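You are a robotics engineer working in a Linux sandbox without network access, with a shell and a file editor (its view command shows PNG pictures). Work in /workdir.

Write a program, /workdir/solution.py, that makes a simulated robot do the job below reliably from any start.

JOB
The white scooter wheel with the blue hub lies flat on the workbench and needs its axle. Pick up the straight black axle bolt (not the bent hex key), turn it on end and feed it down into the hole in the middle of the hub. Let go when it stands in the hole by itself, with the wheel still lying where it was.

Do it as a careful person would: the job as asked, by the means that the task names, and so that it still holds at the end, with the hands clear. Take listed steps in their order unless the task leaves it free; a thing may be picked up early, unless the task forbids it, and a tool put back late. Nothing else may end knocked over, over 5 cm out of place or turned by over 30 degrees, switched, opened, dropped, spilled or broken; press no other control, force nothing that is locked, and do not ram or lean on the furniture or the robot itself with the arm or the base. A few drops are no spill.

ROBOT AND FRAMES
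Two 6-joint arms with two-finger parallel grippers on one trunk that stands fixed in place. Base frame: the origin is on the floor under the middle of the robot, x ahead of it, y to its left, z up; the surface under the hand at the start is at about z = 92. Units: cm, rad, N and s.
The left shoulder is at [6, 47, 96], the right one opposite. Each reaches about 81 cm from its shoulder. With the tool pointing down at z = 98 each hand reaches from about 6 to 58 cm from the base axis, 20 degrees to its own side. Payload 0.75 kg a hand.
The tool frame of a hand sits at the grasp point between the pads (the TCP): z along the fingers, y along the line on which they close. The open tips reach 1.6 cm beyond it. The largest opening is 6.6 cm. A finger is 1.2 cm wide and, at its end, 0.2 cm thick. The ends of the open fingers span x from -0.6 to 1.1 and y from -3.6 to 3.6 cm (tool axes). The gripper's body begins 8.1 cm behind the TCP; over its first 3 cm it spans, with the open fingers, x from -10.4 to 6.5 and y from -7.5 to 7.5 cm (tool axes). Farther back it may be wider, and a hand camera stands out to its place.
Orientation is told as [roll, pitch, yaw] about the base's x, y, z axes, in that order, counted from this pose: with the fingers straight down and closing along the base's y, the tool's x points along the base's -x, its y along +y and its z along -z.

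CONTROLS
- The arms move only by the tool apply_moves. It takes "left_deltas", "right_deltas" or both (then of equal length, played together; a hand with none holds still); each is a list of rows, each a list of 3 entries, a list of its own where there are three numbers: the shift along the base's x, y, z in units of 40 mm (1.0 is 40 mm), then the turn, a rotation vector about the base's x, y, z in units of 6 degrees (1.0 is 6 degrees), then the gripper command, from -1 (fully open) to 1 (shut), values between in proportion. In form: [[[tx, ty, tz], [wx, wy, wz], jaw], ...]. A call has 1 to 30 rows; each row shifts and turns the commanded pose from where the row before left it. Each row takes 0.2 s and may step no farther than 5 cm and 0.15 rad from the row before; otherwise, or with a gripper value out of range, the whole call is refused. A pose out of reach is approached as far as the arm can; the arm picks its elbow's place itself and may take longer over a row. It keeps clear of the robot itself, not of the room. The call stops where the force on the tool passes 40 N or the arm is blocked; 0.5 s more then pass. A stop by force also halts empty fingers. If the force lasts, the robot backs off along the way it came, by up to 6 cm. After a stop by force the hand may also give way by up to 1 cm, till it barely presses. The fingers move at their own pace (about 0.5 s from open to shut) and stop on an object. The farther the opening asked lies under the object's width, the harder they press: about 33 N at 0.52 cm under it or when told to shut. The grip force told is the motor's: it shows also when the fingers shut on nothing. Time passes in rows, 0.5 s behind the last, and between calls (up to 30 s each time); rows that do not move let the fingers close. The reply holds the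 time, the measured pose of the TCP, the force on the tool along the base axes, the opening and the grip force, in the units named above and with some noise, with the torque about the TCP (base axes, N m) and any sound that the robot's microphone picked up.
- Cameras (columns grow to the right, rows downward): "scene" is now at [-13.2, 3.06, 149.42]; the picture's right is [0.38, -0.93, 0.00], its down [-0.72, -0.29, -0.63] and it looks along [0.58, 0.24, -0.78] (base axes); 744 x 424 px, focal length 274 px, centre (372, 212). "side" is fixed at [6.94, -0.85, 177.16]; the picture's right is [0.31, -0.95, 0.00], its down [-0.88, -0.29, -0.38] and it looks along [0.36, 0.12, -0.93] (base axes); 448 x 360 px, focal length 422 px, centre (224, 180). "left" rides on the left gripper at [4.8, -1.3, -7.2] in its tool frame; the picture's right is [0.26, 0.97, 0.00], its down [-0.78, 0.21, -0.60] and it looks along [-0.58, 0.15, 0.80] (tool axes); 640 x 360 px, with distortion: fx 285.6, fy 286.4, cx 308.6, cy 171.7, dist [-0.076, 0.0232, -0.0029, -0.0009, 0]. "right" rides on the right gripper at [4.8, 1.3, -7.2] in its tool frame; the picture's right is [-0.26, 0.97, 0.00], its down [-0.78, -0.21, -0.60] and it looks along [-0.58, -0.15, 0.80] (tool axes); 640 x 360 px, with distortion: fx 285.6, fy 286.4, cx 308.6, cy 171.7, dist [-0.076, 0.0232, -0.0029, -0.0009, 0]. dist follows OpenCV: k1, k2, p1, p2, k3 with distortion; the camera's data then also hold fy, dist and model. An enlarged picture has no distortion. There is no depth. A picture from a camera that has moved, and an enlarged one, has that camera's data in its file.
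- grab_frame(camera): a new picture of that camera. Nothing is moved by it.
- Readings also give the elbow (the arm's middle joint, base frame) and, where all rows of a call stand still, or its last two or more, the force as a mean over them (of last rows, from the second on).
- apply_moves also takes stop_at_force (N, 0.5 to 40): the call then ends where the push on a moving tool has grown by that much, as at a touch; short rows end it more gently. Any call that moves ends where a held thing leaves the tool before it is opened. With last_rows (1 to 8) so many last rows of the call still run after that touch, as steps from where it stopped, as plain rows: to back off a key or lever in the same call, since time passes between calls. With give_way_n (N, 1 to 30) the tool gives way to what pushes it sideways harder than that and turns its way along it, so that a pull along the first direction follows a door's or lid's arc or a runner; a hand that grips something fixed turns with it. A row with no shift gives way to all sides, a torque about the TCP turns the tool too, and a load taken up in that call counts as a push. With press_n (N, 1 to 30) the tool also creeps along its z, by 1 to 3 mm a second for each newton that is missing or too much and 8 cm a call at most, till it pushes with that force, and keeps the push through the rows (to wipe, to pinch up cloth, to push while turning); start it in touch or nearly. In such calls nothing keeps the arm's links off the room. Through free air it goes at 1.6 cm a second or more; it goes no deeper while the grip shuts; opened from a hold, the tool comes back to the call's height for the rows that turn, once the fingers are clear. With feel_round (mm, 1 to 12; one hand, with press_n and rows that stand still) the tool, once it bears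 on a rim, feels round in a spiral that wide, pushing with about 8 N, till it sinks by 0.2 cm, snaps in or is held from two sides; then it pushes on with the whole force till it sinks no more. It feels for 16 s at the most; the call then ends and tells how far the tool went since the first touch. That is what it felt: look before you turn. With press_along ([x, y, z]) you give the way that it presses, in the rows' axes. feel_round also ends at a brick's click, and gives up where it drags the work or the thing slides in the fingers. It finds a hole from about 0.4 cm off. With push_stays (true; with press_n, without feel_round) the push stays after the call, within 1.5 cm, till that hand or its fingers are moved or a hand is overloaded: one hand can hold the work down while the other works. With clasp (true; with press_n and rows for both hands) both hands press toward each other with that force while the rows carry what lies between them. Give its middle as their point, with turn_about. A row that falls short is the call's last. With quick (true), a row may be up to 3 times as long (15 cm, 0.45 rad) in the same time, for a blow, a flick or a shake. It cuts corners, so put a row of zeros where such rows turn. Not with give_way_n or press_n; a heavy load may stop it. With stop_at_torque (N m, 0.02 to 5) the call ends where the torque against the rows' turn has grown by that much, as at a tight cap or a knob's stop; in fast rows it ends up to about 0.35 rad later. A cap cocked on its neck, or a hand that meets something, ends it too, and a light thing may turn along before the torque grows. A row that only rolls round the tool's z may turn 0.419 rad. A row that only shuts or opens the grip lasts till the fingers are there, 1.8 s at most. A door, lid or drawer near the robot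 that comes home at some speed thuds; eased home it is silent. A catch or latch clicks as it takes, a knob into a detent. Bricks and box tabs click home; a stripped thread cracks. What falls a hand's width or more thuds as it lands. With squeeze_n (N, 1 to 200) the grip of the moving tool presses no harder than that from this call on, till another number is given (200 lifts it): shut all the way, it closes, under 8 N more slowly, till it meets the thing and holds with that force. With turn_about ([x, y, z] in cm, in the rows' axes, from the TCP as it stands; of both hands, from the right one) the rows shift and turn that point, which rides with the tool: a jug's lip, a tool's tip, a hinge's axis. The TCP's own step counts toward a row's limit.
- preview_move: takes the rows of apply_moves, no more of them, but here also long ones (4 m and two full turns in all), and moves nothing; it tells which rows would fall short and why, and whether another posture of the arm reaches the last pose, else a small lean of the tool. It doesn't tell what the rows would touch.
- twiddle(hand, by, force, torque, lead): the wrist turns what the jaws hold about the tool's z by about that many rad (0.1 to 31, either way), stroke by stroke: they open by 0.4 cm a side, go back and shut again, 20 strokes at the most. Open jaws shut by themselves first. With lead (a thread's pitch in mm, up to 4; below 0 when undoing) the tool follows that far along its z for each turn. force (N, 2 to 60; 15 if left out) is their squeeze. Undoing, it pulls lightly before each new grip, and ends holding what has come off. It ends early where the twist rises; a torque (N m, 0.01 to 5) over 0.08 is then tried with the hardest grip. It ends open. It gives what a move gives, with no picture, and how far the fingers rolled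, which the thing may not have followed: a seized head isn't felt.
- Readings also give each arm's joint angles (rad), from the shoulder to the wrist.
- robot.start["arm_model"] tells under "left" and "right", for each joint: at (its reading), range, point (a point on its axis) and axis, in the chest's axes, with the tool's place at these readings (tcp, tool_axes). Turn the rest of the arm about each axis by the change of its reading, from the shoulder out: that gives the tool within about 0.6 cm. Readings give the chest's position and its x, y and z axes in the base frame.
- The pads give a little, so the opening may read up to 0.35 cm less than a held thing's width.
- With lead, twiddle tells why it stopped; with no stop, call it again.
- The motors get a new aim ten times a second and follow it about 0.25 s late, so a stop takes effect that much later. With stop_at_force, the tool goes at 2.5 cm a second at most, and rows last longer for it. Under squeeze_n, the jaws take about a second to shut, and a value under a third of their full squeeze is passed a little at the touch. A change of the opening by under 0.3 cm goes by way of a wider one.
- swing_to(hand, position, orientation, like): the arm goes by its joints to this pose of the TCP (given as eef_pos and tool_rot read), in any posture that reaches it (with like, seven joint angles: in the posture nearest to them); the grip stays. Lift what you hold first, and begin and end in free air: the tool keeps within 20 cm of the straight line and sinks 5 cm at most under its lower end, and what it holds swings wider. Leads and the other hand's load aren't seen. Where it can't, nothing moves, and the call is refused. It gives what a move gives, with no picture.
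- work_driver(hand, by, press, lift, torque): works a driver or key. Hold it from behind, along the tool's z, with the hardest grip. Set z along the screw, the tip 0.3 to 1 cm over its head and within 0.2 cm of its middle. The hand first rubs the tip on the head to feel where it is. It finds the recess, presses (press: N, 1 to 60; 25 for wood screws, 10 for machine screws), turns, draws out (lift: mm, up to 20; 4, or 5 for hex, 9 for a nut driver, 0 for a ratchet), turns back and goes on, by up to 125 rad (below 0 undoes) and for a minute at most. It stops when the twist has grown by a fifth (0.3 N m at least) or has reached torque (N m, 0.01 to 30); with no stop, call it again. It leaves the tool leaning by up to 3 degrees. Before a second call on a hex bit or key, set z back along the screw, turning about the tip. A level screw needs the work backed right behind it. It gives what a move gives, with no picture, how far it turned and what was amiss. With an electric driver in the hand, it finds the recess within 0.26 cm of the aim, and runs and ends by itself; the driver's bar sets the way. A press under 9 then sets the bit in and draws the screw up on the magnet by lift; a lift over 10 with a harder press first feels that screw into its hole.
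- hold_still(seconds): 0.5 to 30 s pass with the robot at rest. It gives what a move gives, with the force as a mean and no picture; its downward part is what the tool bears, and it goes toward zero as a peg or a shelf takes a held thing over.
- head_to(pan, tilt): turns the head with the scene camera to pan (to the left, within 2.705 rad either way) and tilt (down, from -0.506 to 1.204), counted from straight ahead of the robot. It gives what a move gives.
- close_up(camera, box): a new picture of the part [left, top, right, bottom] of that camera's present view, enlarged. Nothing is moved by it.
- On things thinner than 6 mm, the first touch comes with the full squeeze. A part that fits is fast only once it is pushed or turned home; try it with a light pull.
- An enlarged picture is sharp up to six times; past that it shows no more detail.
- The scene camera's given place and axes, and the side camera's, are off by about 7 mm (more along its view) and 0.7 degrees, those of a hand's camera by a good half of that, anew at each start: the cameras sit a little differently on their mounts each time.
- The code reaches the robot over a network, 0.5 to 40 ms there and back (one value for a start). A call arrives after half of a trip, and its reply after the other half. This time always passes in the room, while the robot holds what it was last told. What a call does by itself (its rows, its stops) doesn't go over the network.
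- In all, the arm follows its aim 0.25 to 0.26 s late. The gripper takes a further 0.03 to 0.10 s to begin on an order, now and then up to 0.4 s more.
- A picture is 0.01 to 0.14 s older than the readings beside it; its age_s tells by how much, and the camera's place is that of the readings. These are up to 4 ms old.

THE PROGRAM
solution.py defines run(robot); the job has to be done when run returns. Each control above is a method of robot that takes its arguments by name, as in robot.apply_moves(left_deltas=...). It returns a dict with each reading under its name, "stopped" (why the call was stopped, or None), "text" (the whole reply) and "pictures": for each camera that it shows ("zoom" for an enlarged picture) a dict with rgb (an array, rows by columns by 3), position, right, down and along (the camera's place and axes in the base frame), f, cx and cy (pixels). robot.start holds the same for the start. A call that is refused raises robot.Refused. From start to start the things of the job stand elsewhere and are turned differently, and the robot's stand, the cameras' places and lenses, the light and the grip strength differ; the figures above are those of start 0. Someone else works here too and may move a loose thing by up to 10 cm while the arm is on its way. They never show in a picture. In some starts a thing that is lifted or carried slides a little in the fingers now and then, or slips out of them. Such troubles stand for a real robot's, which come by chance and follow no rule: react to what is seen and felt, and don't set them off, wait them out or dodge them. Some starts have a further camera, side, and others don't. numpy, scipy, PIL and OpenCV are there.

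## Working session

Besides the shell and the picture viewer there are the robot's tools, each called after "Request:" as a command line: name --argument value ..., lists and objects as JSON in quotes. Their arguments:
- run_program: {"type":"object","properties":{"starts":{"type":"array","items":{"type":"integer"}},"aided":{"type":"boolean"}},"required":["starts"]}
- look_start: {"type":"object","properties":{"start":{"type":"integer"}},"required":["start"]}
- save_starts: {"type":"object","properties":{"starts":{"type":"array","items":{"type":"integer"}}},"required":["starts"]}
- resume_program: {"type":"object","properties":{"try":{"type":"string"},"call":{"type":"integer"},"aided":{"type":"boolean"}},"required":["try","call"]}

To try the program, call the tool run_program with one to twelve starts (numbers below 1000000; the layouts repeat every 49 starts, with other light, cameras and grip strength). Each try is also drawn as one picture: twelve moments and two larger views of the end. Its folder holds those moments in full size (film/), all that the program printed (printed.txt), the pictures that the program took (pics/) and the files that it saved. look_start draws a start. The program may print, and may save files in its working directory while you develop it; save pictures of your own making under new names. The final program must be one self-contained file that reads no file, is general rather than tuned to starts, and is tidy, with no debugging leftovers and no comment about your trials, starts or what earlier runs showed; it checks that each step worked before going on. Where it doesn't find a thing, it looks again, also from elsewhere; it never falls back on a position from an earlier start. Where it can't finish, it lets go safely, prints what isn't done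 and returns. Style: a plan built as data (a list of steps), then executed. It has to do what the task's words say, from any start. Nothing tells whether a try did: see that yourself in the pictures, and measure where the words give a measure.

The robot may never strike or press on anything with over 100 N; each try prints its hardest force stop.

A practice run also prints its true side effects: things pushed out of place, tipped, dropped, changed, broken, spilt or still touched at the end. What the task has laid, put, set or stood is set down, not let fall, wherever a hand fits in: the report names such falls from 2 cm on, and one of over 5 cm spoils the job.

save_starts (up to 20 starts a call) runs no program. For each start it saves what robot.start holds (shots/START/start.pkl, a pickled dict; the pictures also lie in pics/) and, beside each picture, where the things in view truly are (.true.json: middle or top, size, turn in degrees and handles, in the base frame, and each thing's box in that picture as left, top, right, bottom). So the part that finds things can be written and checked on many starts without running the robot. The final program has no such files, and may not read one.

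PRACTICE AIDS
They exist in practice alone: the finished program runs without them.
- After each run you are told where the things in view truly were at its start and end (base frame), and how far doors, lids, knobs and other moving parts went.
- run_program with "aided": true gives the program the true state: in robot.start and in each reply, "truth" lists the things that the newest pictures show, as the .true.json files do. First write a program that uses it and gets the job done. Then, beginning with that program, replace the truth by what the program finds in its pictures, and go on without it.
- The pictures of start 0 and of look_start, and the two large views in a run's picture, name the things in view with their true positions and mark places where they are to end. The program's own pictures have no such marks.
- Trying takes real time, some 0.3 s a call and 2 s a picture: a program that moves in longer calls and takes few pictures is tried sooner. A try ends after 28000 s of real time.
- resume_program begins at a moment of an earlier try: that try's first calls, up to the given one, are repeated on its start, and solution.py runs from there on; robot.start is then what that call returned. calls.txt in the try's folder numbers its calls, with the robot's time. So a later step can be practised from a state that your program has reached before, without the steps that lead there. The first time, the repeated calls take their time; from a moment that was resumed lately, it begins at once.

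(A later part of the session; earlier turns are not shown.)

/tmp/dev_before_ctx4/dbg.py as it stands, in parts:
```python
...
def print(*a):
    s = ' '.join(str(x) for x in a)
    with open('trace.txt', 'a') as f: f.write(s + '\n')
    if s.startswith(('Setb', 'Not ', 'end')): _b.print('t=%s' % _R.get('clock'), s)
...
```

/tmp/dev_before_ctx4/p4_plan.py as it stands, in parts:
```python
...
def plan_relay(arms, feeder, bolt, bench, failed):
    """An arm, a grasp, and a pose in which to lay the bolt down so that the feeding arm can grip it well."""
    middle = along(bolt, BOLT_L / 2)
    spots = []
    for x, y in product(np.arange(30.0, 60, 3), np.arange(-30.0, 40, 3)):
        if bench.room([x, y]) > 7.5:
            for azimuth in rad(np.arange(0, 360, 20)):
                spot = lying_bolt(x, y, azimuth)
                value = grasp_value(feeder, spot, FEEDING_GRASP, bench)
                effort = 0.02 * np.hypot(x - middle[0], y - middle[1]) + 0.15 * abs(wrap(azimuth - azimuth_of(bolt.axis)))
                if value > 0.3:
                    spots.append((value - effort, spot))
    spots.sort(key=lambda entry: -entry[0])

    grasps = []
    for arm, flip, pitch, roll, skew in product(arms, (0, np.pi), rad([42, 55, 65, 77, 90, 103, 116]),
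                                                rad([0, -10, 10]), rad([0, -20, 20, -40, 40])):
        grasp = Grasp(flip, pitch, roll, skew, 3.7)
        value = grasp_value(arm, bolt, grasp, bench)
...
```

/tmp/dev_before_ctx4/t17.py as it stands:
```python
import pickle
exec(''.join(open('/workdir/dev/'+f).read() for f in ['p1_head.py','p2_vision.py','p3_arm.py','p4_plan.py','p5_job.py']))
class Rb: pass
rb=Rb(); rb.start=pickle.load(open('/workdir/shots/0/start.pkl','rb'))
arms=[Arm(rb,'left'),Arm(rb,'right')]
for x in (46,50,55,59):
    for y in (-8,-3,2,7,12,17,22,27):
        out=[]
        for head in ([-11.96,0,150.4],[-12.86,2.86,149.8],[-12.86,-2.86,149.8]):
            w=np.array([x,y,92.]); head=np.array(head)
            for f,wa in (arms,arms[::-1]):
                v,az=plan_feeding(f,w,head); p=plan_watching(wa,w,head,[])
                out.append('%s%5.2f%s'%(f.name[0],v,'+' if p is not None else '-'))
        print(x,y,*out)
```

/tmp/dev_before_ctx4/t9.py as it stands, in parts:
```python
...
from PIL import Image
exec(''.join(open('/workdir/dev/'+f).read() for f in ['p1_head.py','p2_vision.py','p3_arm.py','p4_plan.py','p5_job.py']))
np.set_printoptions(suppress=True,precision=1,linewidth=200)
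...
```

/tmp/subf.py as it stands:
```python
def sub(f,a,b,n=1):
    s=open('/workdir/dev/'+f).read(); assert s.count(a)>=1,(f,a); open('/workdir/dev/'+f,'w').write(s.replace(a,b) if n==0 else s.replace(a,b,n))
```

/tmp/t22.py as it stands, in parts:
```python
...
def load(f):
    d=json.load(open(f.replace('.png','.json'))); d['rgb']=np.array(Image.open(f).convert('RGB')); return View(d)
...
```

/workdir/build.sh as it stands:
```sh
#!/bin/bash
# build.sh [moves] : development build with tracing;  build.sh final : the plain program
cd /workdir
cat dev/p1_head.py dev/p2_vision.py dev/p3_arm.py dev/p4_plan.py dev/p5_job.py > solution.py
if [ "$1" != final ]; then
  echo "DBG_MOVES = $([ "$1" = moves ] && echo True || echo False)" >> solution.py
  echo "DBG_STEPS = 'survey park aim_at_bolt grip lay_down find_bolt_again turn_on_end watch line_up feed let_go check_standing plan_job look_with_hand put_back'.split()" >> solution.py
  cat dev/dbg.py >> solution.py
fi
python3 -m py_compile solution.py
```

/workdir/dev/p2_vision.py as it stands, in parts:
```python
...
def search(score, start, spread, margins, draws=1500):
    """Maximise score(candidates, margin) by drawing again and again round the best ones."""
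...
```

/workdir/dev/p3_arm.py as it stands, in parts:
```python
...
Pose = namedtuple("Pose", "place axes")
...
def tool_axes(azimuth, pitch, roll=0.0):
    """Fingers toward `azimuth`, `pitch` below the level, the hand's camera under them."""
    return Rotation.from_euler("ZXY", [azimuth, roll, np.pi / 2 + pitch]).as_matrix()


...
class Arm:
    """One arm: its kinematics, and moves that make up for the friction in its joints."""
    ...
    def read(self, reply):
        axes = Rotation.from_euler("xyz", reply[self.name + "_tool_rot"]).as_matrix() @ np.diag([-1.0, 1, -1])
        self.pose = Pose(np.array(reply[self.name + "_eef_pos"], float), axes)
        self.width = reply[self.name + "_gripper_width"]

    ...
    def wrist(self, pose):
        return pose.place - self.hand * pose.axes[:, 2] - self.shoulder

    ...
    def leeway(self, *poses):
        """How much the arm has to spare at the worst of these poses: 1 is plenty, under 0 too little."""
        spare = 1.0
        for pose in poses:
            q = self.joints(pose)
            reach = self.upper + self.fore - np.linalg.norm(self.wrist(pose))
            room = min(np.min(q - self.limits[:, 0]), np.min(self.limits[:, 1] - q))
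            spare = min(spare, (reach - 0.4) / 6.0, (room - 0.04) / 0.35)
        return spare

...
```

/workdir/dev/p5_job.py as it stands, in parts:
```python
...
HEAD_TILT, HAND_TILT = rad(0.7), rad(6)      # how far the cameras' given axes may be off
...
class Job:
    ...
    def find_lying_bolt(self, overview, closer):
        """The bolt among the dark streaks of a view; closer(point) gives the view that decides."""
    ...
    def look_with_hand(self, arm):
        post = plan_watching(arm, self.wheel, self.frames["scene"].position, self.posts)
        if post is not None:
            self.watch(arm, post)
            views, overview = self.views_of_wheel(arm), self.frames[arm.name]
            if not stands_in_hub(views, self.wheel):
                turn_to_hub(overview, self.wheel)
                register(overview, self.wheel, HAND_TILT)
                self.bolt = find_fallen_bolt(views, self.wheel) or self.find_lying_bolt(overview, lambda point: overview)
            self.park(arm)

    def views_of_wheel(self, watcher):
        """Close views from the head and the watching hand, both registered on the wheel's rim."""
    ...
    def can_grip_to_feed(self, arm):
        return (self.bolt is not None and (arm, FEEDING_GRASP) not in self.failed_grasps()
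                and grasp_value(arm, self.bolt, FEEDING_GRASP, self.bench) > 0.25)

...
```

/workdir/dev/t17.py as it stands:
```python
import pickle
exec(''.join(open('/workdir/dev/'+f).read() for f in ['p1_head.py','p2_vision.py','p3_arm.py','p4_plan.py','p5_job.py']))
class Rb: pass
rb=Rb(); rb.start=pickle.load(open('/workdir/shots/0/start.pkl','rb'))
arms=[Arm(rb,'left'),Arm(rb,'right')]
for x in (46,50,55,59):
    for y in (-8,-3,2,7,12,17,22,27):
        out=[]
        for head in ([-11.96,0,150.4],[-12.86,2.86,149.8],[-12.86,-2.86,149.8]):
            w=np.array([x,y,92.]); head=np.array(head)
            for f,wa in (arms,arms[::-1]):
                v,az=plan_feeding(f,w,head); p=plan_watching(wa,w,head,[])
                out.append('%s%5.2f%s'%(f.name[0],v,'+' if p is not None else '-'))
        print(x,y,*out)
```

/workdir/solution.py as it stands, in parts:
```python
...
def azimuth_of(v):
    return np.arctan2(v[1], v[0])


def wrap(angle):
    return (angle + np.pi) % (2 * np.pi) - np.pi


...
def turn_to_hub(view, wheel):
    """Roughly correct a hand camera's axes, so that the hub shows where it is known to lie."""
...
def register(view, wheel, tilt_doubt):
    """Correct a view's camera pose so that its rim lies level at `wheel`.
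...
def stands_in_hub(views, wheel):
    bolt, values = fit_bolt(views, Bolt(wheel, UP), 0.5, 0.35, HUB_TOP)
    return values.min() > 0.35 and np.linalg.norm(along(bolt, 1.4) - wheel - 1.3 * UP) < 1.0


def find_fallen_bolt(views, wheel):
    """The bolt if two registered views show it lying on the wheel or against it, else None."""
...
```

```bash
cd /workdir && sed -n 8,50p runs/020_start147/trace.txt | cut -c1-200
```

```text
    5 fit_lying_bolt  -> B(mid [49.57 45.16 92.55] tip [49.66 48.56 92.43] az 88.4 lean 88.0) 0.43 | true (([34.3, 3.4, 92.6], -160.0, 1), [50.0, 7.0, 93.2])
    5 fit_lying_bolt  -> B(mid [31.1   2.99 92.55] tip [27.91  1.82 92.43] az -159.8 lean 88.0) 0.64 | true (([34.3, 3.4, 92.6], -160.0, 1), [50.0, 7.0, 93.2])
    6 fit_lying_bolt  -> B(mid [31.07  2.99 92.55] tip [27.88  1.82 92.43] az -160.0 lean 88.0) 0.82 | true (([34.3, 3.4, 92.6], -160.0, 1), [50.0, 7.0, 93.2])
    6 dark_width  -> 0.70 | true 
    6 dark_width  -> 1.20 | true 
[6 t=8.0] plan_job 
[6 t=8.0] aim_at_bolt left G(0,116,0,0)
      . 7 left 17 P([ 30.86   2.77 100.01] [ 20.5 115.2   1.7]) aim- [ 0.11 -0.46 -0.05] w 6.6 F [-18.1, 22.3, -8.2] 
      . 8 left 1 P([ 31.27   2.66 101.43] [ 20.1 116.1   0.4]) aim- [ 0.31 -0.23  0.06] w 6.6 F [-20.8, 22.3, -10.2] 
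     go left P([ 31.35   2.77 101.55] [ 20. 116.   0.]) miss [-0.08 -0.11 -0.12] [0.3 0.2 0.1] calls 2 w 6.6
    9 fit_lying_bolt  -> B(mid [34.22  3.32 92.31] tip [31.05  2.11 92.19] az -159.2 lean 88.0) 0.66 | true (([34.3, 3.4, 92.6], -160.0, 1), [50.0, 7.0, 93.2])
      . 10 left 2 P([34.62  3.54 97.84] [ 20.8 116.   -0.5]) aim- [ 0.3  -0.21 -0.42] w 6.6 F [5.5, -4.8, 7.1] 
     go left P([34.59  3.46 97.81] [ 20.8 116.   -0. ]) miss [0.03 0.08 0.03] [-0.5 -0.2 -0.1] calls 1 w 6.6
    11 fit_lying_bolt  -> B(mid [34.42  2.36 92.9 ] tip [31.2   1.27 92.78] az -161.3 lean 88.0) 0.66 | true (([34.4, 1.8, 92.5], -161.0, 30), [50.0, 7.0, 93.2])
[11 t=18.5] grip left G(0,116,0,0)
      . 12 left 3 P([34.66  3.55 97.63] [ 20.8 115.9  -0.5]) aim- [ 0.26 -0.22 -0.21] w 2.83 F [5.5, -5.9, 6.3] 
      . 13 left 1 P([35.94  3.2  96.32] [ 19.  116.    0.1]) aim- [ 0.46 -0.37  0.08] w 2.83 F [-23.0, 23.2, -7.5] 
      . 14 left 1 P([36.21  3.   96.23] [ 18.6 115.9  -0.1]) aim- [ 0.31 -0.41  0.16] w 2.83 F [-24.7, 24.4, -8.3] 
     go left P([36.17  2.95 96.3 ] [ 18.7 116.    0. ]) miss [ 0.04  0.05 -0.07] [-0.1 -0.1 -0.2] calls 2 w 2.83
      . 15 left 1 P([36.33  2.81 95.51] [ 18.9 116.   -0.3]) aim- [ 0.21 -0.27  1.26] w 2.83 F [21.2, -22.5, 4.9] 
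      . 16 left 1 P([36.34  2.88 95.08] [ 18.7 115.9  -0.1]) aim- [ 0.06 -0.24  1.29] w 2.83 F [13.2, -13.9, 2.1] 
     go left P([36.17  2.95 95.1 ] [ 18.7 116.    0. ]) miss [ 0.17 -0.07 -0.02] [-0.1 -0.1 -0. ] calls 2 w 2.83
      . 17 left 1 P([36.26  2.98 94.8 ] [ 18.7 116.1   0.2]) aim- [-0.02 -0.29  1.37] w 2.83 F [17.2, -18.5, 3.4] 
      . 18 left 1 P([36.2   2.99 94.31] [ 19.  116.2   0.5]) aim- [-0.04 -0.34  1.66] w 2.83 F [24.0, -25.7, 4.4] 
      . 19 left 1 P([36.13  2.98 93.9 ] [ 18.7 116.3   0.3]) aim- [ 0.   -0.39  1.88] w 2.83 F [26.5, -26.2, 4.0] 
      . 20 left 1 P([36.11  2.86 93.71] [ 18.8 115.9  -0.1]) aim- [ 0.07 -0.31  1.87] w 2.83 F [25.3, -26.0, 3.8] 
      . 21 left 1 P([36.07  2.9  93.68] [ 18.8 115.8  -0.3]) aim- [ 0.17 -0.26  1.8 ] w 2.83 F [24.6, -25.4, 4.0] 
      . 22 left 1 P([35.98  3.08 93.69] [ 18.3 116.    0. ]) aim- [ 0.17 -0.17  1.84] w 2.83 F [17.2, -18.9, -0.4] 
      . 23 left 1 P([35.92  3.25 93.92] [ 18.6 116.1   0.6]) aim- [ 0.29 -0.32  1.61] w 2.83 F [-9.4, 8.8, -8.8] 
      . 24 left 1 P([36.1   2.98 93.95] [ 19.1 115.9  -0.4]) aim- [ 0.19 -0.32  1.61] w 2.83 F [21.1, -22.1, 3.9] 
      . 25 left 1 P([35.92  3.2  93.93] [ 18.8 116.4   0.4]) aim- [ 0.11 -0.2   1.68] w 2.83 F [10.8, -13.4, -1.6] 
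      . 26 left 1 P([35.98  3.41 93.93] [ 18.7 116.1   0.7]) aim- [ 0.14 -0.36  1.61] w 2.83 F [0.8, -1.6, -5.1] 
      . 27 left 1 P([35.94  3.33 94.09] [ 18.7 116.3   0.5]) aim- [ 0.27 -0.4   1.44] w 2.83 F [-4.9, 4.7, -6.0] 
      . 28 left 3 P([36.02  3.32 94.05] [ 18.9 116.    0.5]) aim- [ 0.19 -0.39  1.48] w 0.01 F [5.3, -6.1, -1.1] ([34.3, -3.3, 92.5], -159.0, 30)
Setback: the bolt is not between the fingers.
[28 t=33.8] park left
      . 29 left 3 P([36.05  3.28 94.2 ] [ 18.8 116.    0.4]) aim- [ 0.16 -0.35  1.33] w 2.82 F [-1.1, 1.8, -3.0] 
      . 30 left 4 P([ 34.45   4.94 102.55] [ 18.9 116.1   0.2]) aim- [-0.22  0.03  2.13] w 2.82 F [-2.7, 3.5, -10.1] 
     go left P([ 34.2    5.25 103.  ] [ 18.8 116.    0.4]) miss [ 0.25 -0.31 -0.45] [-0.2  0.1  0.1] calls 1 w 2.82
      . 31 left 16 P([ 25.68  39.85 117.42] [-0.  89.  -1.5]) aim- [-0.3   0.23 -0.32] w 6.59 F [8.3, -4.3, 7.2] 
     go left P([ 26.  40. 116.] [-0. 90.  0.]) miss [-0.32 -0.15  1.42] [-1.5 -1.  -0. ] calls 1 w 6.59
[31 t=40.2] park right
[31 t=40.2] survey 
```

```bash
cd /workdir && cat > /tmp/t24.py <<'E'
import glob,re,pickle,numpy as np
exec(''.join(open('/workdir/dev/'+f).read() for f in ['p1_head.py','p2_vision.py','p3_arm.py','p4_plan.py']))
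np.set_printoptions(suppress=True,precision=2,linewidth=200)
class Rb: pass
rb=Rb(); rb.start=pickle.load(open('/workdir/shots/0/start.pkl','rb')); A={n:Arm(rb,n) for n in('left','right')}
R=[]
for d in sorted(glob.glob('runs/01[3-9]_*')+glob.glob('runs/02*')):
    try: L=open(d+'/trace.txt').read().split('\n')
    except: continue
    cur=None
    for l in L:
        m=re.match(r'\[(\w+) t=(\S+)\] (\w+) ?(.*)',l)
        if m: cur=[] if m[3]=='grip' else None; g=m[4]; continue
        m=re.search(r'\. \d+ (\w+) (\d+) P\(\[(.*?)\] \[(.*?)\]\).* w (\S+) F \[(.*?)\]',l)
        if m and cur is not None:
            p=np.array(m[3].split(),float); a=np.radians(np.array(m[4].split(),float)); w=float(m[5]); F=np.linalg.norm(np.array(m[6].split(','),float))
            cur.append((p[2],F))
            if w<1.7 and len(cur)>3:
                arm=A[m[1]]; pose=Pose(p,tool_axes(*a)); c=np.array(cur)
                R.append((arm.upper+arm.fore-np.linalg.norm(arm.wrist(pose)),arm.leeway(pose),c[:,1].max(),p[2]-c[:,0].min(),w,len(cur),d[5:],g)); cur=None
R.sort(); print(len(R))
for r in R[:22]: print(np.array(r[:6]),*r[6:])
print('lifted'); 
for r in R:
    if r[3]>.12 or r[4]<.42: print(np.array(r[:6]),*r[6:])
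E
python3 /tmp/t24.py
```

```text
168
[ 0.62  0.04 36.83  2.22  0.   85.  ] 019_start120 left G(0,116,0,0)
[ 0.94  0.09 33.99  0.99  0.   24.  ] 019_start120 left G(0,116,0,0)
[ 1.64  0.21 34.24  2.09  0.   10.  ] 019_start117 left G(180,55,0,0)
[ 2.05  0.27 36.98  0.07  0.68 12.  ] 015_start68 right G(0,116,0,0)
[ 2.1   0.28 36.1   0.74  0.02 22.  ] 019_start117 left G(180,55,0,0)
[ 2.22  0.3  37.48  0.37  0.01 17.  ] 020_start147 left G(0,116,0,0)
[ 2.26  0.31 36.8   0.    0.   16.  ] 019_start121 left G(0,116,0,0)
[ 2.36  0.33 37.68  0.91  0.02 16.  ] 019_start106 right G(0,116,0,0)
[ 2.58  0.36 34.14  0.93  0.   12.  ] 015_start68 right G(0,116,0,0)
[ 2.62  0.37 34.55  0.    0.63 17.  ] 013_start54 left G(0,116,0,0)
[ 2.71  0.39 34.52  0.    0.68 18.  ] 019_start106 right G(0,116,0,0)
[ 2.8   0.4  31.95  0.02  0.59 10.  ] 016_start77 right G(0,116,0,0)
[ 2.97  0.43 30.38  0.01  0.65 10.  ] 013_start54 left G(0,116,0,0)
[ 3.3   0.48 35.3   0.17  0.65 13.  ] 018_start108 right G(180,116,0,0)
[ 3.56  0.53 31.52  0.    0.66 23.  ] 019_start121 left G(0,90,0,0)
[ 3.65  0.54 31.29  0.06  0.65 11.  ] 013_start62 right G(0,65,0,0)
[ 3.79  0.57 27.14  0.04  0.86 12.  ] 019_start114 left G(0,116,0,0)
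[ 3.81  0.45 36.17  0.03  0.65 14.  ] 017_start102 left G(0,116,0,0)
[ 4.06  0.61 27.28  0.01  0.58  9.  ] 018_start111 right G(0,77,0,0)
[ 4.07  0.61 30.8   0.    0.58 13.  ] 016_start74 left G(0,116,0,0)
[ 4.08  0.61 30.8   0.01  0.63 11.  ] 015_start71 right G(0,65,0,0)
[ 4.08  0.61 30.24  0.04  0.65 12.  ] 017_start124 left G(0,116,0,0)
lifted
[ 0.62  0.04 36.83  2.22  0.   85.  ] 019_start120 left G(0,116,0,0)
[ 0.94  0.09 33.99  0.99  0.   24.  ] 019_start120 left G(0,116,0,0)
[ 1.64  0.21 34.24  2.09  0.   10.  ] 019_start117 left G(180,55,0,0)
[ 2.1   0.28 36.1   0.74  0.02 22.  ] 019_start117 left G(180,55,0,0)
[ 2.22  0.3  37.48  0.37  0.01 17.  ] 020_start147 left G(0,116,0,0)
[ 2.26  0.31 36.8   0.    0.   16.  ] 019_start121 left G(0,116,0,0)
[ 2.36  0.33 37.68  0.91  0.02 16.  ] 019_start106 right G(0,116,0,0)
[ 2.58  0.36 34.14  0.93  0.   12.  ] 015_start68 right G(0,116,0,0)
[ 3.3   0.48 35.3   0.17  0.65 13.  ] 018_start108 right G(180,116,0,0)
[ 5.13  0.79 19.75  0.15  0.56 12.  ] 019_start118 right G(0,42,0,0)
[ 5.19  0.8  30.63  0.44  0.64 15.  ] 019_start112 right G(180,42,0,0)
[ 5.94  0.92 28.31  0.13  0.67 11.  ] 013_start59 right G(0,90,0,0)
[ 6.79  1.   23.35  0.03  0.   11.  ] 019_start112 left G(180,42,0,0)
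[ 8.97  1.   27.93  0.    0.04 15.  ] 020_start122 right G(0,116,0,0)
[ 9.02  1.   20.64  0.    0.02 11.  ] 016_start78 left G(0,77,0,0)
[10.16  1.   23.63  0.    0.   13.  ] 018_start105 left G(0,116,0,0)
[15.68  1.   15.92  0.    0.   14.  ] 017_start124 right G(0,42,0,-20)
```

```bash
cd /workdir && python3 - <<'E'
import sys; sys.path.insert(0,'/tmp')
from subf import sub
sub('p3_arm.py','(reach - 0.4) / 6.0','(reach - 0.8) / 6.5')
sub('p5_job.py','FEEDING_GRASP, self.bench) > 0.25)','FEEDING_GRASP, self.bench) > 0.45)')
E
(timeout 550 python3 dev/t9.py 6 45 | tail -12 > /tmp/a.txt) & (FAR=1 timeout 550 python3 dev/t9.py 7 45 | tail -12 > /tmp/b.txt); wait; cat /tmp/a.txt /tmp/b.txt
```

```text
Counter({'Done': 45, 'flat': 8, 'skew': 8, 'setb': 0}) [0. 0. 0. 0. 0. 0. 0. 0.]
carries 104
bulge to front [-1.04 -0.94 -0.64  0.    0.    1.24  3.99]
edge distance [ 2.11  4.12  5.93  8.12 10.7  17.84 21.13]
joint step [0.05 0.09 0.14 0.2  0.3  0.38 0.43]
tcp step [0.24 0.53 0.93 1.32 1.69 2.27 2.44]
bulge back [-2.01 -1.3  -0.54  0.    0.    0.    0.  ]
21 [63.4 -5.2] -49 wheel [51.2  6.9] [] {'neither arm can bring the bolt ': 10} Not  26s
21 [64.7 -8. ] 125 wheel [51.2  6.9] [] {'neither arm can bring the bolt ': 10} Not  21s
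Counter({'Done': 43, 'flat': 14, 'skew': 6, 'setb': 2, 'Not ': 2}) [0. 0. 0. 0. 0. 0. 0. 0.]
carries 106
bulge to front [-0.92 -0.79 -0.47  0.    0.    1.24  3.81]
edge distance [ 2.69  4.66  7.92 10.61 15.66 20.05 21.96]
joint step [0.05 0.06 0.13 0.16 0.3  0.37 0.42]
tcp step [0.27 0.78 0.95 1.26 1.82 2.39 2.48]
bulge back [-2.36 -2.12 -1.05  0.    0.    0.    0.  ]
```

```bash
cd /workdir && python3 dev/t17.py | awk '{print $1,$2,$3,$4,$5,$6}' | tr '\n' ';'
```

```text
46 -8 l 0.79+ r 1.00+;46 -3 l 1.00+ r 1.00+;46 2 l 1.00+ r 1.00+;46 7 l 1.00+ r 0.91+;46 12 l 1.00+ r 0.43+;46 17 l 1.00+ r-0.29+ l;46 22 l 1.00+ r-0.92+ l;46 27 l 1.00+ r-1.62+ l;50 -8 l 0.55+ r 1.00+;50 -3 l 0.92+ r 1.00+;50 2 l 1.00+ r 0.95+;50 7 l 1.00+ r 0.60+;50 12 l 1.00+ r 0.06+;50 17 l 1.00+ r-0.67+ l;50 22 l 1.00+ r-1.25+ l;50 27 l 1.00+ r-1.94+ l;55 -8 l 0.03+ r 1.00+;55 -3 l 0.60+ r 0.94+;55 2 l 0.92+ r 0.63+;55 7 l 1.00+ r 0.15+;55 12 l 1.00+ r-0.65+ l;55 17 l 1.00+ r-1.06+ l;55 22 l 1.00+ r-1.70+ l;55 27 l 1.00+ r-2.36+ l;59 -8 l-0.62+ r 0.92+ l-0.65+;59 -3 l 0.14+ r 0.66+;59 2 l 0.64+ r 0.24+;59 7 l 0.92+ r-0.62+ l;59 12 l 0.97+ r-0.87+ l;59 17 l 1.00+ r-1.46+ l;59 22 l 1.00+ r-2.08+ l;59 27 l 1.00+ r-2.73+ l;
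```

```bash
cd /workdir && python3 - <<'E'
import sys; sys.path.insert(0,'/tmp')
from subf import sub
sub('p3_arm.py','(reach - 0.8) / 6.5','(reach - 0.4) / 6.0')
sub('p5_job.py','FEEDING_GRASP, self.bench) > 0.45)','FEEDING_GRASP, self.bench) > 0.55)')
E
(timeout 550 python3 dev/t9.py 8 45 | tail -12 > /tmp/a.txt) & (FAR=1 timeout 550 python3 dev/t9.py 7 45 | tail -12 > /tmp/b.txt); wait; grep -v "^bulge\|step\|edge\|carries" /tmp/a.txt /tmp/b.txt
```

```text
/tmp/a.txt:Counter({'Done': 45, 'flat': 2, 'skew': 1, 'setb': 0}) [0. 0. 0. 0. 0. 0. 0. 0.]
/tmp/b.txt:21 [63.4 -5.2] -49 wheel [51.2  6.9] [] {'neither arm can bring the bolt ': 10} Not  21s
/tmp/b.txt:21 [64.7 -8. ] 125 wheel [51.2  6.9] [] {'neither arm can bring the bolt ': 10} Not  19s
/tmp/b.txt:Counter({'Done': 43, 'flat': 13, 'skew': 7, 'setb': 2, 'Not ': 2}) [0. 0. 0. 0. 0. 0. 0. 0.]
```

```bash
cd /workdir && ./build.sh final && wc -l solution.py && (python3 -m pyflakes solution.py || python3 -m flake8 --version || echo no linter); awk 'length>120 {print FILENAME": "FNR": "length}' solution.py; python3 - <<'E'
import ast,re,collections
src=open('/workdir/solution.py').read(); t=ast.parse(src)
names=set()
for n in ast.walk(t):
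    if isinstance(n,(ast.FunctionDef,ast.ClassDef)): names.add(n.name)
for n in t.body:
    if isinstance(n,ast.Assign):
        for x in ast.walk(n):
            if isinstance(x,ast.Name) and isinstance(x.ctx,ast.Store): names.add(x.id)
    if isinstance(n,(ast.Import,ast.ImportFrom)):
        for a in n.names: names.add(a.asname or a.name)
for n in ast.walk(t):
    if isinstance(n,ast.Attribute) and isinstance(n.ctx,ast.Store): names.add(n.attr)
print('used once:',[n for n in sorted(names) if len(re.findall(r'\b'+n+r'\b',src))<2])
E
grep -n -B3 -A2 "^# ----" solution.py; grep -n -i "start [0-9]\|trial\|debug\|print(\|open(" solution.py
```

```text
1052 solution.py
no linter
solution.py: 723: 122
solution.py: 817: 121
used once: ['run']
60-    return Rotation.from_matrix(b @ a.T).as_rotvec()
61-
62-
63:# --------------------------------------------------------------------- seeing
64-
65-class View:
--
424-        return sample(self.distance, cells[:, ::-1]).min()
425-
426-
427:# --------------------------------------------------------------------- moving
428-
429-Pose = namedtuple("Pose", "place axes")
--
615-                return
616-
617-
618:# ------------------------------------------------------------------- planning
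619-
620-# flip: 0 with the hand's camera on the tip's side, pi on the head's; station: cm from the tip;
--
748-    return best
749-
750-
751:# -------------------------------------------------------------------- the job
752-
753-Step = namedtuple("Step", "action arguments")
1045:            print(f"Setback: {trouble}.")
1047:            print("Done: the bolt stands in the hub by itself.")
1052:    print("Not done: the bolt has not been stood in the hub.")
python3.13: No module named pyflakes
python3.13: No module named flake8
```

```bash
cd /workdir && python3 - <<'E'
import sys; sys.path.insert(0,'/tmp')
from subf import sub
sub('p4_plan.py','''                effort = 0.02 * np.hypot(x - middle[0], y - middle[1]) + 0.15 * abs(wrap(azimuth - azimuth_of(bolt.axis)))
''','''                swing = abs(wrap(azimuth - azimuth_of(bolt.axis)))
                effort = 0.02 * np.hypot(x - middle[0], y - middle[1]) + 0.15 * swing
''')
sub('p5_job.py','''            views, overview = self.views_of_wheel(arm), self.frames[arm.name]
            if not stands_in_hub(views, self.wheel):
                turn_to_hub(overview, self.wheel)
                register(overview, self.wheel, HAND_TILT)
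                self.bolt = find_fallen_bolt(views, self.wheel) or self.find_lying_bolt(overview, lambda point: overview)
''','''            views, wide = self.views_of_wheel(arm), self.frames[arm.name]
            if not stands_in_hub(views, self.wheel):
                turn_to_hub(wide, self.wheel)
                register(wide, self.wheel, HAND_TILT)
                self.bolt = find_fallen_bolt(views, self.wheel) or self.find_lying_bolt(wide, lambda point: wide)
''')
E
./build.sh final && awk 'length>120 {print FILENAME": "FNR": "length}' solution.py; md5sum solution.py; cp solution.py /tmp/final_v1.py
```

```text
2a05b900946f15dbe7238d52e2a222dc  solution.py
```

Request:
run_program --starts '[154,155,156,157,158,159,160,161,162,163,164,165]'

```text
start 154: the program ran to its end; ended at 75 s after 64 calls; force stops 0; side effects: none; picture: runs/021_start154/film.png
truly, at the start (base frame, cm): black axle bolt middle [40.4, 2.4, 92.6], turned -19.0 degrees; white scooter wheel middle [55.0, 12.0, 93.2], turned -90.0 degrees; 5 mm hex key middle [62.0, 2.0, 92.2], turned -80.0 degrees; sanding block middle [65.0, -13.0, 93.5], turned -5.0 degrees; red wheel bearing middle [61.5, 35.3, 92.3], turned -90.0 degrees; sponge middle [61.0, -27.0, 93.6]; red wheel bearing middle [61.5, 38.9, 92.3], turned -90.0 degrees
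truly, at the end (base frame, cm): black axle bolt middle [55.0, 12.1, 95.4], turned 107.0 degrees; white scooter wheel middle [55.0, 12.0, 93.2], turned -90.0 degrees; parts scale tare button middle [60.4, 50.5, 93.9], slid to -0.0 (shut 0.0, open 0.2); red wheel bearing middle [61.5, 38.9, 92.3], turned -90.0 degrees; red wheel bearing middle [61.5, 42.5, 92.3], turned -90.0 degrees; sponge middle [61.0, -27.0, 93.6]; red wheel bearing middle [61.5, 35.3, 92.3], turned -90.0 degrees
truly, parts that move: parts scale tare button slides from 0 (shut) to 2 (open) mm: -0 at the start, -0 to -0 on the way, -0 at the end; roller drum turns from 0 (shut) to 360 (open) degrees: -0.2 at the start, -0.2 to -0.2 on the way, -0.2 at the end
Done: the bolt stands in the hub by itself.

start 155: the program ran to its end; ended at 116 s after 97 calls; force stops 0; side effects: none; picture: runs/021_start155/film.png
truly, at the start (base frame, cm): black axle bolt middle [31.8, 1.3, 92.6], turned 166.0 degrees; white scooter wheel middle [50.0, 12.0, 93.2], turned -90.0 degrees; 5 mm hex key middle [57.0, 2.0, 92.2], turned -80.0 degrees; red wheel bearing middle [56.5, 35.3, 92.3], turned -90.0 degrees; sanding block middle [60.0, -13.0, 93.5], turned -5.0 degrees; red wheel bearing middle [56.5, 38.9, 92.3], turned -90.0 degrees; sponge middle [56.0, -27.0, 93.6]; red wheel bearing middle [56.5, 42.5, 92.3], turned -90.0 degrees; parts scale tare button middle [55.4, 50.5, 93.9], slid to -0.0 (shut 0.0, open 0.2)
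truly, at the end (base frame, cm): black axle bolt middle [49.9, 12.1, 95.4], turned 76.0 degrees; white scooter wheel middle [50.0, 12.0, 93.2], turned -90.0 degrees; parts scale tare button middle [55.4, 50.5, 93.9], slid to -0.0 (shut 0.0, open 0.2); red wheel bearing middle [56.5, 38.9, 92.3], turned -90.0 degrees; red wheel bearing middle [56.5, 42.5, 92.3], turned -90.0 degrees; red wheel bearing middle [56.5, 35.3, 92.3], turned -90.0 degrees; sponge middle [56.0, -27.0, 93.6]; heat gun switch middle [62.6, -50.2, 97.2], slid to -0.0 (shut 0.0, open 1.4)
truly, parts that move: parts scale tare button slides from 0 (shut) to 2 (open) mm: -0 at the start, -0 to -0 on the way, -0 at the end; heat gun switch slides from 0 (shut) to 14 (open) mm: -0 at the start, -0 to -0 on the way, -0 at the end; roller drum turns from 0 (shut) to 360 (open) degrees: -0.2 at the start, -0.2 to -0.2 on the way, -0.2 at the end
Done: the bolt stands in the hub by itself.

start 156: the program ran to its end; ended at 253 s after 231 calls; force stops 0; side effects: none; picture: runs/021_start156/film.png
truly, at the start (base frame, cm): black axle bolt middle [52.1, -11.7, 92.6], turned -72.0 degrees; white scooter wheel middle [55.0, 12.0, 93.2], turned -90.0 degrees; 5 mm hex key middle [62.0, 2.0, 92.2], turned -80.0 degrees
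truly, at the end (base frame, cm): black axle bolt middle [55.1, 11.9, 95.4], turned -42.0 degrees; white scooter wheel middle [55.0, 12.0, 93.2], turned -90.0 degrees; parts scale tare button middle [60.4, 50.5, 93.9], slid to -0.0 (shut 0.0, open 0.2); red wheel bearing middle [61.5, 38.9, 92.3], turned -90.0 degrees; red wheel bearing middle [61.5, 42.5, 92.3], turned -90.0 degrees; red wheel bearing middle [61.5, 35.3, 92.3], turned -90.0 degrees; sponge middle [61.0, -27.0, 93.6]
truly, parts that move: parts scale tare button slides from 0 (shut) to 2 (open) mm: -0 at the start, -0 to -0 on the way, -0 at the end; heat gun switch slides from 0 (shut) to 14 (open) mm: -0 at the start, -0 to -0 on the way, -0 at the end; cleaner spray trigger turns from 0 (shut) to 20 (open) degrees: -0 at the start, -0 to -0 on the way, -0 at the end; roller drum turns from 0 (shut) to 360 (open) degrees: -0.2 at the start, -0.2 to -0.2 on the way, -0.2 at the end
Setback: the bolt is not between the fingers.
Setback: the bolt is not between the fingers.
Done: the bolt stands in the hub by itself.

start 157: the program ran to its end; ended at 147 s after 128 calls; force stops 0; side effects: none; picture: runs/021_start157/film.png
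truly, at the start (base frame, cm): black axle bolt middle [47.7, -9.4, 92.6], turned -88.0 degrees; white scooter wheel middle [50.0, 7.0, 93.2], turned -90.0 degrees; 5 mm hex key middle [57.0, -3.0, 92.2], turned -80.0 degrees; sanding block middle [60.0, -18.0, 93.5], turned -5.0 degrees; sponge middle [56.0, -32.0, 93.6]; red wheel bearing middle [56.5, 30.3, 92.3], turned -90.0 degrees; red wheel bearing middle [56.5, 33.9, 92.3], turned -90.0 degrees; red wheel bearing middle [56.5, 37.5, 92.3], turned -90.0 degrees
truly, at the end (base frame, cm): black axle bolt middle [49.9, 6.9, 95.4], turned -23.0 degrees; white scooter wheel middle [50.0, 7.0, 93.2], turned -90.0 degrees; parts scale tare button middle [55.4, 45.5, 93.9], slid to -0.0 (shut 0.0, open 0.2); sponge middle [56.0, -32.0, 93.6]; red wheel bearing middle [56.5, 37.5, 92.3], turned -90.0 degrees; red wheel bearing middle [56.5, 33.9, 92.3], turned -90.0 degrees; red wheel bearing middle [56.5, 30.3, 92.3], turned -90.0 degrees; ultrasonic bath power button middle [53.7, 65.5, 94.6], slid to -0.0 (shut 0.0, open 0.2); heat gun switch middle [62.6, -55.2, 97.2], slid to -0.0 (shut 0.0, open 1.4)
truly, parts that move: heat gun switch slides from 0 (shut) to 14 (open) mm: -0 at the start, -0 to -0 on the way, -0 at the end; parts scale tare button slides from 0 (shut) to 2 (open) mm: -0 at the start, -0 to -0 on the way, -0 at the end; roller drum turns from 0 (shut) to 360 (open) degrees: -0.2 at the start, -0.2 to -0.2 on the way, -0.2 at the end; ultrasonic bath power button slides from 0 (shut) to 2 (open) mm: -0 at the start, -0 to -0 on the way, -0 at the end
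Setback: the bolt is not between the fingers.
Done: the bolt stands in the hub by itself.

start 158: the program ran to its end; ended at 73 s after 64 calls; force stops 0; side effects: none; picture: runs/021_start158/film.png
truly, at the start (base frame, cm): black axle bolt middle [46.2, -29.8, 92.6], turned 61.0 degrees; white scooter wheel middle [50.0, -3.0, 93.2], turned -90.0 degrees; ultrasonic bath power button middle [53.7, 55.5, 94.6], slid to -0.0 (shut 0.0, open 0.2); ultrasonic bath timer knob middle [53.1, 61.6, 95.2], turned to 0.0 degrees (shut 0.0, open 270.0); parts scale tare button middle [55.4, 35.5, 93.9], slid to -0.0 (shut 0.0, open 0.2); 5 mm hex key middle [57.0, -13.0, 92.2], turned -80.0 degrees; bath lid middle [62.7, 65.0, 111.6], turned -90.0 degrees; sanding block middle [60.0, -28.0, 93.5], turned -5.0 degrees; sponge middle [56.0, -42.0, 93.6]; red wheel bearing middle [56.5, 27.5, 92.3], turned -90.0 degrees; ultrasonic bath middle [62.7, 65.0, 101.0], turned -90.0 degrees; parts scale middle [64.0, 41.0, 92.9], turned -90.0 degrees; red wheel bearing middle [56.5, 23.9, 92.3], turned -90.0 degrees; red wheel bearing middle [56.5, 20.3, 92.3], turned -90.0 degrees
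truly, at the end (base frame, cm): black axle bolt middle [50.0, -3.1, 95.4], turned -99.0 degrees; white scooter wheel middle [50.0, -3.0, 93.2], turned -90.0 degrees; parts scale tare button middle [55.4, 35.5, 93.9], slid to -0.0 (shut 0.0, open 0.2); sponge middle [56.0, -42.0, 93.6]; red wheel bearing middle [56.5, 27.5, 92.3], turned -90.0 degrees; red wheel bearing middle [56.5, 23.9, 92.3], turned -90.0 degrees; sanding block middle [60.0, -28.0, 93.5], turned -5.0 degrees; red wheel bearing middle [56.5, 20.3, 92.3], turned -90.0 degrees; bath lid middle [62.7, 65.0, 111.6], turned -90.0 degrees
truly, parts that move: ultrasonic bath power button slides from 0 (shut) to 2 (open) mm: -0 at the start, -0 to -0 on the way, -0 at the end; ultrasonic bath timer knob turns from 0 (shut) to 270 (open) degrees: 0 at the start, 0 to 0 on the way, 0 at the end; parts scale tare button slides from 0 (shut) to 2 (open) mm: -0 at the start, -0 to -0 on the way, -0 at the end; heat gun switch slides from 0 (shut) to 14 (open) mm: -0 at the start, -0 to -0 on the way, -0 at the end; roller drum turns from 0 (shut) to 360 (open) degrees: -0.2 at the start, -0.2 to -0.2 on the way, -0.2 at the end
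Done: the bolt stands in the hub by itself.

start 159: the program ran to its end; ended at 136 s after 125 calls; force stops 0; side effects: none; picture: runs/021_start159/film.png
truly, at the start (base frame, cm): black axle bolt middle [31.8, -9.7, 92.6], turned 177.0 degrees; white scooter wheel middle [50.0, 7.0, 93.2], turned -90.0 degrees; 5 mm hex key middle [57.0, -3.0, 92.2], turned -80.0 degrees; sanding block middle [60.0, -18.0, 93.5], turned -5.0 degrees; sponge middle [56.0, -32.0, 93.6]; red wheel bearing middle [56.5, 30.3, 92.3], turned -90.0 degrees; red wheel bearing middle [56.5, 33.9, 92.3], turned -90.0 degrees
truly, at the end (base frame, cm): black axle bolt middle [49.8, 7.0, 95.4], turned 67.0 degrees; white scooter wheel middle [50.0, 7.0, 93.2], turned -90.0 degrees; parts scale tare button middle [55.4, 45.5, 93.9], slid to -0.0 (shut 0.0, open 0.2); sponge middle [56.0, -32.0, 93.6]; red wheel bearing middle [56.5, 37.5, 92.3], turned -90.0 degrees; red wheel bearing middle [56.5, 33.9, 92.3], turned -90.0 degrees; red wheel bearing middle [56.5, 30.3, 92.3], turned -90.0 degrees; ultrasonic bath power button middle [53.7, 65.5, 94.6], slid to -0.0 (shut 0.0, open 0.2); heat gun switch middle [62.6, -55.2, 97.2], slid to -0.0 (shut 0.0, open 1.4)
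truly, parts that move: parts scale tare button slides from 0 (shut) to 2 (open) mm: -0 at the start, -0 to -0 on the way, -0 at the end; roller drum turns from 0 (shut) to 360 (open) degrees: -0.2 at the start, -0.2 to -0.2 on the way, -0.2 at the end; ultrasonic bath power button slides from 0 (shut) to 2 (open) mm: -0 at the start, -0 to -0 on the way, -0 at the end; heat gun switch slides from 0 (shut) to 14 (open) mm: -0 at the start, -0 to -0 on the way, -0 at the end
Setback: the bolt is not between the fingers.
Done: the bolt stands in the hub by itself.

start 160: the program ran to its end; ended at 107 s after 94 calls; force stops 0; side effects: none; picture: runs/021_start160/film.png
truly, at the start (base frame, cm): black axle bolt middle [39.6, -0.1, 92.6], turned -140.0 degrees; white scooter wheel middle [50.0, 17.0, 93.2], turned -90.0 degrees; 5 mm hex key middle [57.0, 7.0, 92.2], turned -80.0 degrees; sponge middle [56.0, -22.0, 93.6]; sanding block middle [60.0, -8.0, 93.5], turned -5.0 degrees; red wheel bearing middle [56.5, 40.3, 92.3], turned -90.0 degrees; red wheel bearing middle [56.5, 43.9, 92.3], turned -90.0 degrees; red wheel bearing middle [56.5, 47.5, 92.3], turned -90.0 degrees
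truly, at the end (base frame, cm): black axle bolt middle [49.9, 17.1, 95.4], turned 170.0 degrees; white scooter wheel middle [50.0, 17.0, 93.2], turned -90.0 degrees; red wheel bearing middle [56.5, 40.3, 92.3], turned -90.0 degrees; red wheel bearing middle [56.5, 43.9, 92.3], turned -90.0 degrees; red wheel bearing middle [56.5, 47.5, 92.3], turned -90.0 degrees; parts scale tare button middle [55.4, 55.5, 93.9], slid to -0.0 (shut 0.0, open 0.2); heat gun switch middle [62.6, -45.2, 97.2], slid to -0.0 (shut 0.0, open 1.4); sponge middle [56.0, -22.0, 93.6]
truly, parts that move: parts scale tare button slides from 0 (shut) to 2 (open) mm: -0 at the start, -0 to -0 on the way, -0 at the end; heat gun switch slides from 0 (shut) to 14 (open) mm: -0 at the start, -0 to -0 on the way, -0 at the end; roller drum turns from 0 (shut) to 360 (open) degrees: -0.2 at the start, -0.2 to -0.2 on the way, -0.2 at the end
Done: the bolt stands in the hub by itself.

start 161: the program ran to its end; ended at 80 s after 77 calls; force stops 0; side effects: none; picture: runs/021_start161/film.png
truly, at the start (base frame, cm): black axle bolt middle [48.3, -28.0, 92.6], turned -139.0 degrees; white scooter wheel middle [50.0, -3.0, 93.2], turned -90.0 degrees; sponge middle [56.0, -42.0, 93.6]; sanding block middle [60.0, -28.0, 93.5], turned -5.0 degrees; ultrasonic bath power button middle [53.7, 55.5, 94.6], slid to -0.0 (shut 0.0, open 0.2); ultrasonic bath timer knob middle [53.1, 61.6, 95.2], turned to 0.0 degrees (shut 0.0, open 270.0); parts scale tare button middle [55.4, 35.5, 93.9], slid to -0.0 (shut 0.0, open 0.2); 5 mm hex key middle [57.0, -13.0, 92.2], turned -80.0 degrees; bath lid middle [62.7, 65.0, 111.6], turned -90.0 degrees; red wheel bearing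 middle [56.5, 27.5, 92.3], turned -90.0 degrees; ultrasonic bath middle [62.7, 65.0, 101.0], turned -90.0 degrees; parts scale middle [64.0, 41.0, 92.9], turned -90.0 degrees; red wheel bearing middle [56.5, 23.9, 92.3], turned -90.0 degrees; red wheel bearing middle [56.5, 20.3, 92.3], turned -90.0 degrees; heat gun middle [63.8, -58.5, 95.1], turned -90.0 degrees
truly, at the end (base frame, cm): black axle bolt middle [49.6, -2.9, 95.4], turned -126.0 degrees; white scooter wheel middle [50.0, -3.0, 93.2], turned -90.0 degrees; parts scale tare button middle [55.4, 35.5, 93.9], slid to -0.0 (shut 0.0, open 0.2); sponge middle [56.0, -42.0, 93.6]; ultrasonic bath timer knob middle [53.1, 61.6, 95.2], turned to 0.0 degrees (shut 0.0, open 270.0); red wheel bearing middle [56.5, 27.5, 92.3], turned -90.0 degrees; red wheel bearing middle [56.5, 23.9, 92.3], turned -90.0 degrees; sanding block middle [60.0, -28.0, 93.5], turned -5.0 degrees; red wheel bearing middle [56.5, 20.3, 92.3], turned -90.0 degrees
truly, parts that move: ultrasonic bath power button slides from 0 (shut) to 2 (open) mm: -0 at the start, -0 to -0 on the way, -0 at the end; ultrasonic bath timer knob turns from 0 (shut) to 270 (open) degrees: 0 at the start, 0 to 0 on the way, 0 at the end; parts scale tare button slides from 0 (shut) to 2 (open) mm: -0 at the start, -0 to -0 on the way, -0 at the end; roller drum turns from 0 (shut) to 360 (open) degrees: -0.2 at the start, -0.2 to -0.2 on the way, -0.2 at the end
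Setback: the bolt is not where it was.
Done: the bolt stands in the hub by itself.

start 162: the program ran to its end; ended at 126 s after 107 calls; force stops 0; side effects: none; picture: runs/021_start162/film.png
truly, at the start (base frame, cm): black axle bolt middle [47.6, -19.6, 92.6], turned 167.0 degrees; white scooter wheel middle [50.0, -3.0, 93.2], turned -90.0 degrees; 5 mm hex key middle [57.0, -13.0, 92.2], turned -80.0 degrees; sanding block middle [60.0, -28.0, 93.5], turned -5.0 degrees; red wheel bearing middle [56.5, 20.3, 92.3], turned -90.0 degrees; red wheel bearing middle [56.5, 23.9, 92.3], turned -90.0 degrees; sponge middle [56.0, -42.0, 93.6]; red wheel bearing middle [56.5, 27.5, 92.3], turned -90.0 degrees; parts scale tare button middle [55.4, 35.5, 93.9], slid to -0.0 (shut 0.0, open 0.2)
truly, at the end (base frame, cm): black axle bolt middle [49.9, -3.0, 95.4], turned -122.0 degrees; white scooter wheel middle [50.0, -3.0, 93.2], turned -90.0 degrees; sponge middle [56.0, -42.0, 93.6]; red wheel bearing middle [56.5, 27.5, 92.3], turned -90.0 degrees; red wheel bearing middle [56.5, 23.9, 92.3], turned -90.0 degrees; sanding block middle [60.0, -28.0, 93.5], turned -5.0 degrees; red wheel bearing middle [56.5, 20.3, 92.3], turned -90.0 degrees
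truly, parts that move: parts scale tare button slides from 0 (shut) to 2 (open) mm: -0 at the start, -0 to -0 on the way, -0 at the end; roller drum turns from 0 (shut) to 360 (open) degrees: -0.2 at the start, -0.2 to -0.2 on the way, -0.2 at the end
Setback: the bolt is not where it was.
Done: the bolt stands in the hub by itself.

start 163: the program ran to its end; ended at 109 s after 93 calls; force stops 0; side effects: none; picture: runs/021_start163/film.png
truly, at the start (base frame, cm): black axle bolt middle [39.4, 8.1, 92.6], turned -149.0 degrees; white scooter wheel middle [50.0, 7.0, 93.2], turned -90.0 degrees; 5 mm hex key middle [57.0, -3.0, 92.2], turned -80.0 degrees; red wheel bearing middle [56.5, 30.3, 92.3], turned -90.0 degrees; red wheel bearing middle [56.5, 33.9, 92.3], turned -90.0 degrees; red wheel bearing middle [56.5, 37.5, 92.3], turned -90.0 degrees; sanding block middle [60.0, -18.0, 93.5], turned -5.0 degrees; parts scale tare button middle [55.4, 45.5, 93.9], slid to -0.0 (shut 0.0, open 0.2); sponge middle [56.0, -32.0, 93.6]
truly, at the end (base frame, cm): black axle bolt middle [50.0, 7.1, 95.4], turned 131.0 degrees; white scooter wheel middle [50.0, 7.0, 93.2], turned -90.0 degrees; parts scale tare button middle [55.4, 45.5, 93.9], slid to -0.0 (shut 0.0, open 0.2); sponge middle [56.0, -32.0, 93.6]; red wheel bearing middle [56.5, 37.5, 92.3], turned -90.0 degrees; red wheel bearing middle [56.5, 33.9, 92.3], turned -90.0 degrees; red wheel bearing middle [56.5, 30.3, 92.3], turned -90.0 degrees; ultrasonic bath power button middle [53.7, 65.5, 94.6], slid to -0.0 (shut 0.0, open 0.2); heat gun switch middle [62.6, -55.2, 97.2], slid to -0.0 (shut 0.0, open 1.4)
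truly, parts that move: parts scale tare button slides from 0 (shut) to 2 (open) mm: -0 at the start, -0 to -0 on the way, -0 at the end; ultrasonic bath power button slides from 0 (shut) to 2 (open) mm: -0 at the start, -0 to -0 on the way, -0 at the end; roller drum turns from 0 (shut) to 360 (open) degrees: -0.2 at the start, -0.2 to -0.2 on the way, -0.2 at the end; heat gun switch slides from 0 (shut) to 14 (open) mm: -0 at the start, -0 to -0 on the way, -0 at the end
Done: the bolt stands in the hub by itself.

start 164: the program ran to its end; ended at 115 s after 101 calls; force stops 0; side effects: none; picture: runs/021_start164/film.png
truly, at the start (base frame, cm): black axle bolt middle [44.1, -5.8, 92.6], turned 30.0 degrees; white scooter wheel middle [50.0, 17.0, 93.2], turned -90.0 degrees; 5 mm hex key middle [57.0, 7.0, 92.2], turned -80.0 degrees; sanding block middle [60.0, -8.0, 93.5], turned -5.0 degrees; sponge middle [56.0, -22.0, 93.6]
truly, at the end (base frame, cm): black axle bolt middle [49.9, 17.0, 95.4], turned 142.0 degrees; white scooter wheel middle [50.0, 17.0, 93.2], turned -90.0 degrees; red wheel bearing middle [56.5, 40.3, 92.3], turned -90.0 degrees; red wheel bearing middle [56.5, 43.9, 92.3], turned -90.0 degrees; red wheel bearing middle [56.5, 47.5, 92.3], turned -90.0 degrees; parts scale tare button middle [55.4, 55.5, 93.9], slid to -0.0 (shut 0.0, open 0.2); heat gun switch middle [62.6, -45.2, 97.2], slid to -0.0 (shut 0.0, open 1.4); sponge middle [56.0, -22.0, 93.6]
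truly, parts that move: parts scale tare button slides from 0 (shut) to 2 (open) mm: -0 at the start, -0 to -0 on the way, -0 at the end; heat gun switch slides from 0 (shut) to 14 (open) mm: -0 at the start, -0 to -0 on the way, -0 at the end; roller drum turns from 0 (shut) to 360 (open) degrees: -0.2 at the start, -0.2 to -0.2 on the way, -0.2 at the end
Done: the bolt stands in the hub by itself.

start 165: the program ran to its end; ended at 116 s after 105 calls; force stops 0; side effects: none; picture: runs/021_start165/film.png
truly, at the start (base frame, cm): black axle bolt middle [42.7, -2.2, 92.6], turned -177.0 degrees; white scooter wheel middle [55.0, 12.0, 93.2], turned -90.0 degrees; 5 mm hex key middle [62.0, 2.0, 92.2], turned -80.0 degrees; red wheel bearing middle [61.5, 35.3, 92.3], turned -90.0 degrees; sanding block middle [65.0, -13.0, 93.5], turned -5.0 degrees; red wheel bearing middle [61.5, 38.9, 92.3], turned -90.0 degrees; sponge middle [61.0, -27.0, 93.6]; red wheel bearing middle [61.5, 42.5, 92.3], turned -90.0 degrees
truly, at the end (base frame, cm): black axle bolt middle [55.0, 12.1, 95.4], turned 134.0 degrees; white scooter wheel middle [55.0, 12.0, 93.2], turned -90.0 degrees; parts scale tare button middle [60.4, 50.5, 93.9], slid to -0.0 (shut 0.0, open 0.2); red wheel bearing middle [61.5, 38.9, 92.3], turned -90.0 degrees; red wheel bearing middle [61.5, 42.5, 92.3], turned -90.0 degrees; red wheel bearing middle [61.5, 35.3, 92.3], turned -90.0 degrees; sponge middle [61.0, -27.0, 93.6]
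truly, parts that move: parts scale tare button slides from 0 (shut) to 2 (open) mm: -0 at the start, -0 to -0 on the way, -0 at the end; roller drum turns from 0 (shut) to 360 (open) degrees: -0.2 at the start, -0.2 to -0.2 on the way, -0.2 at the end
Done: the bolt stands in the hub by itself.
```

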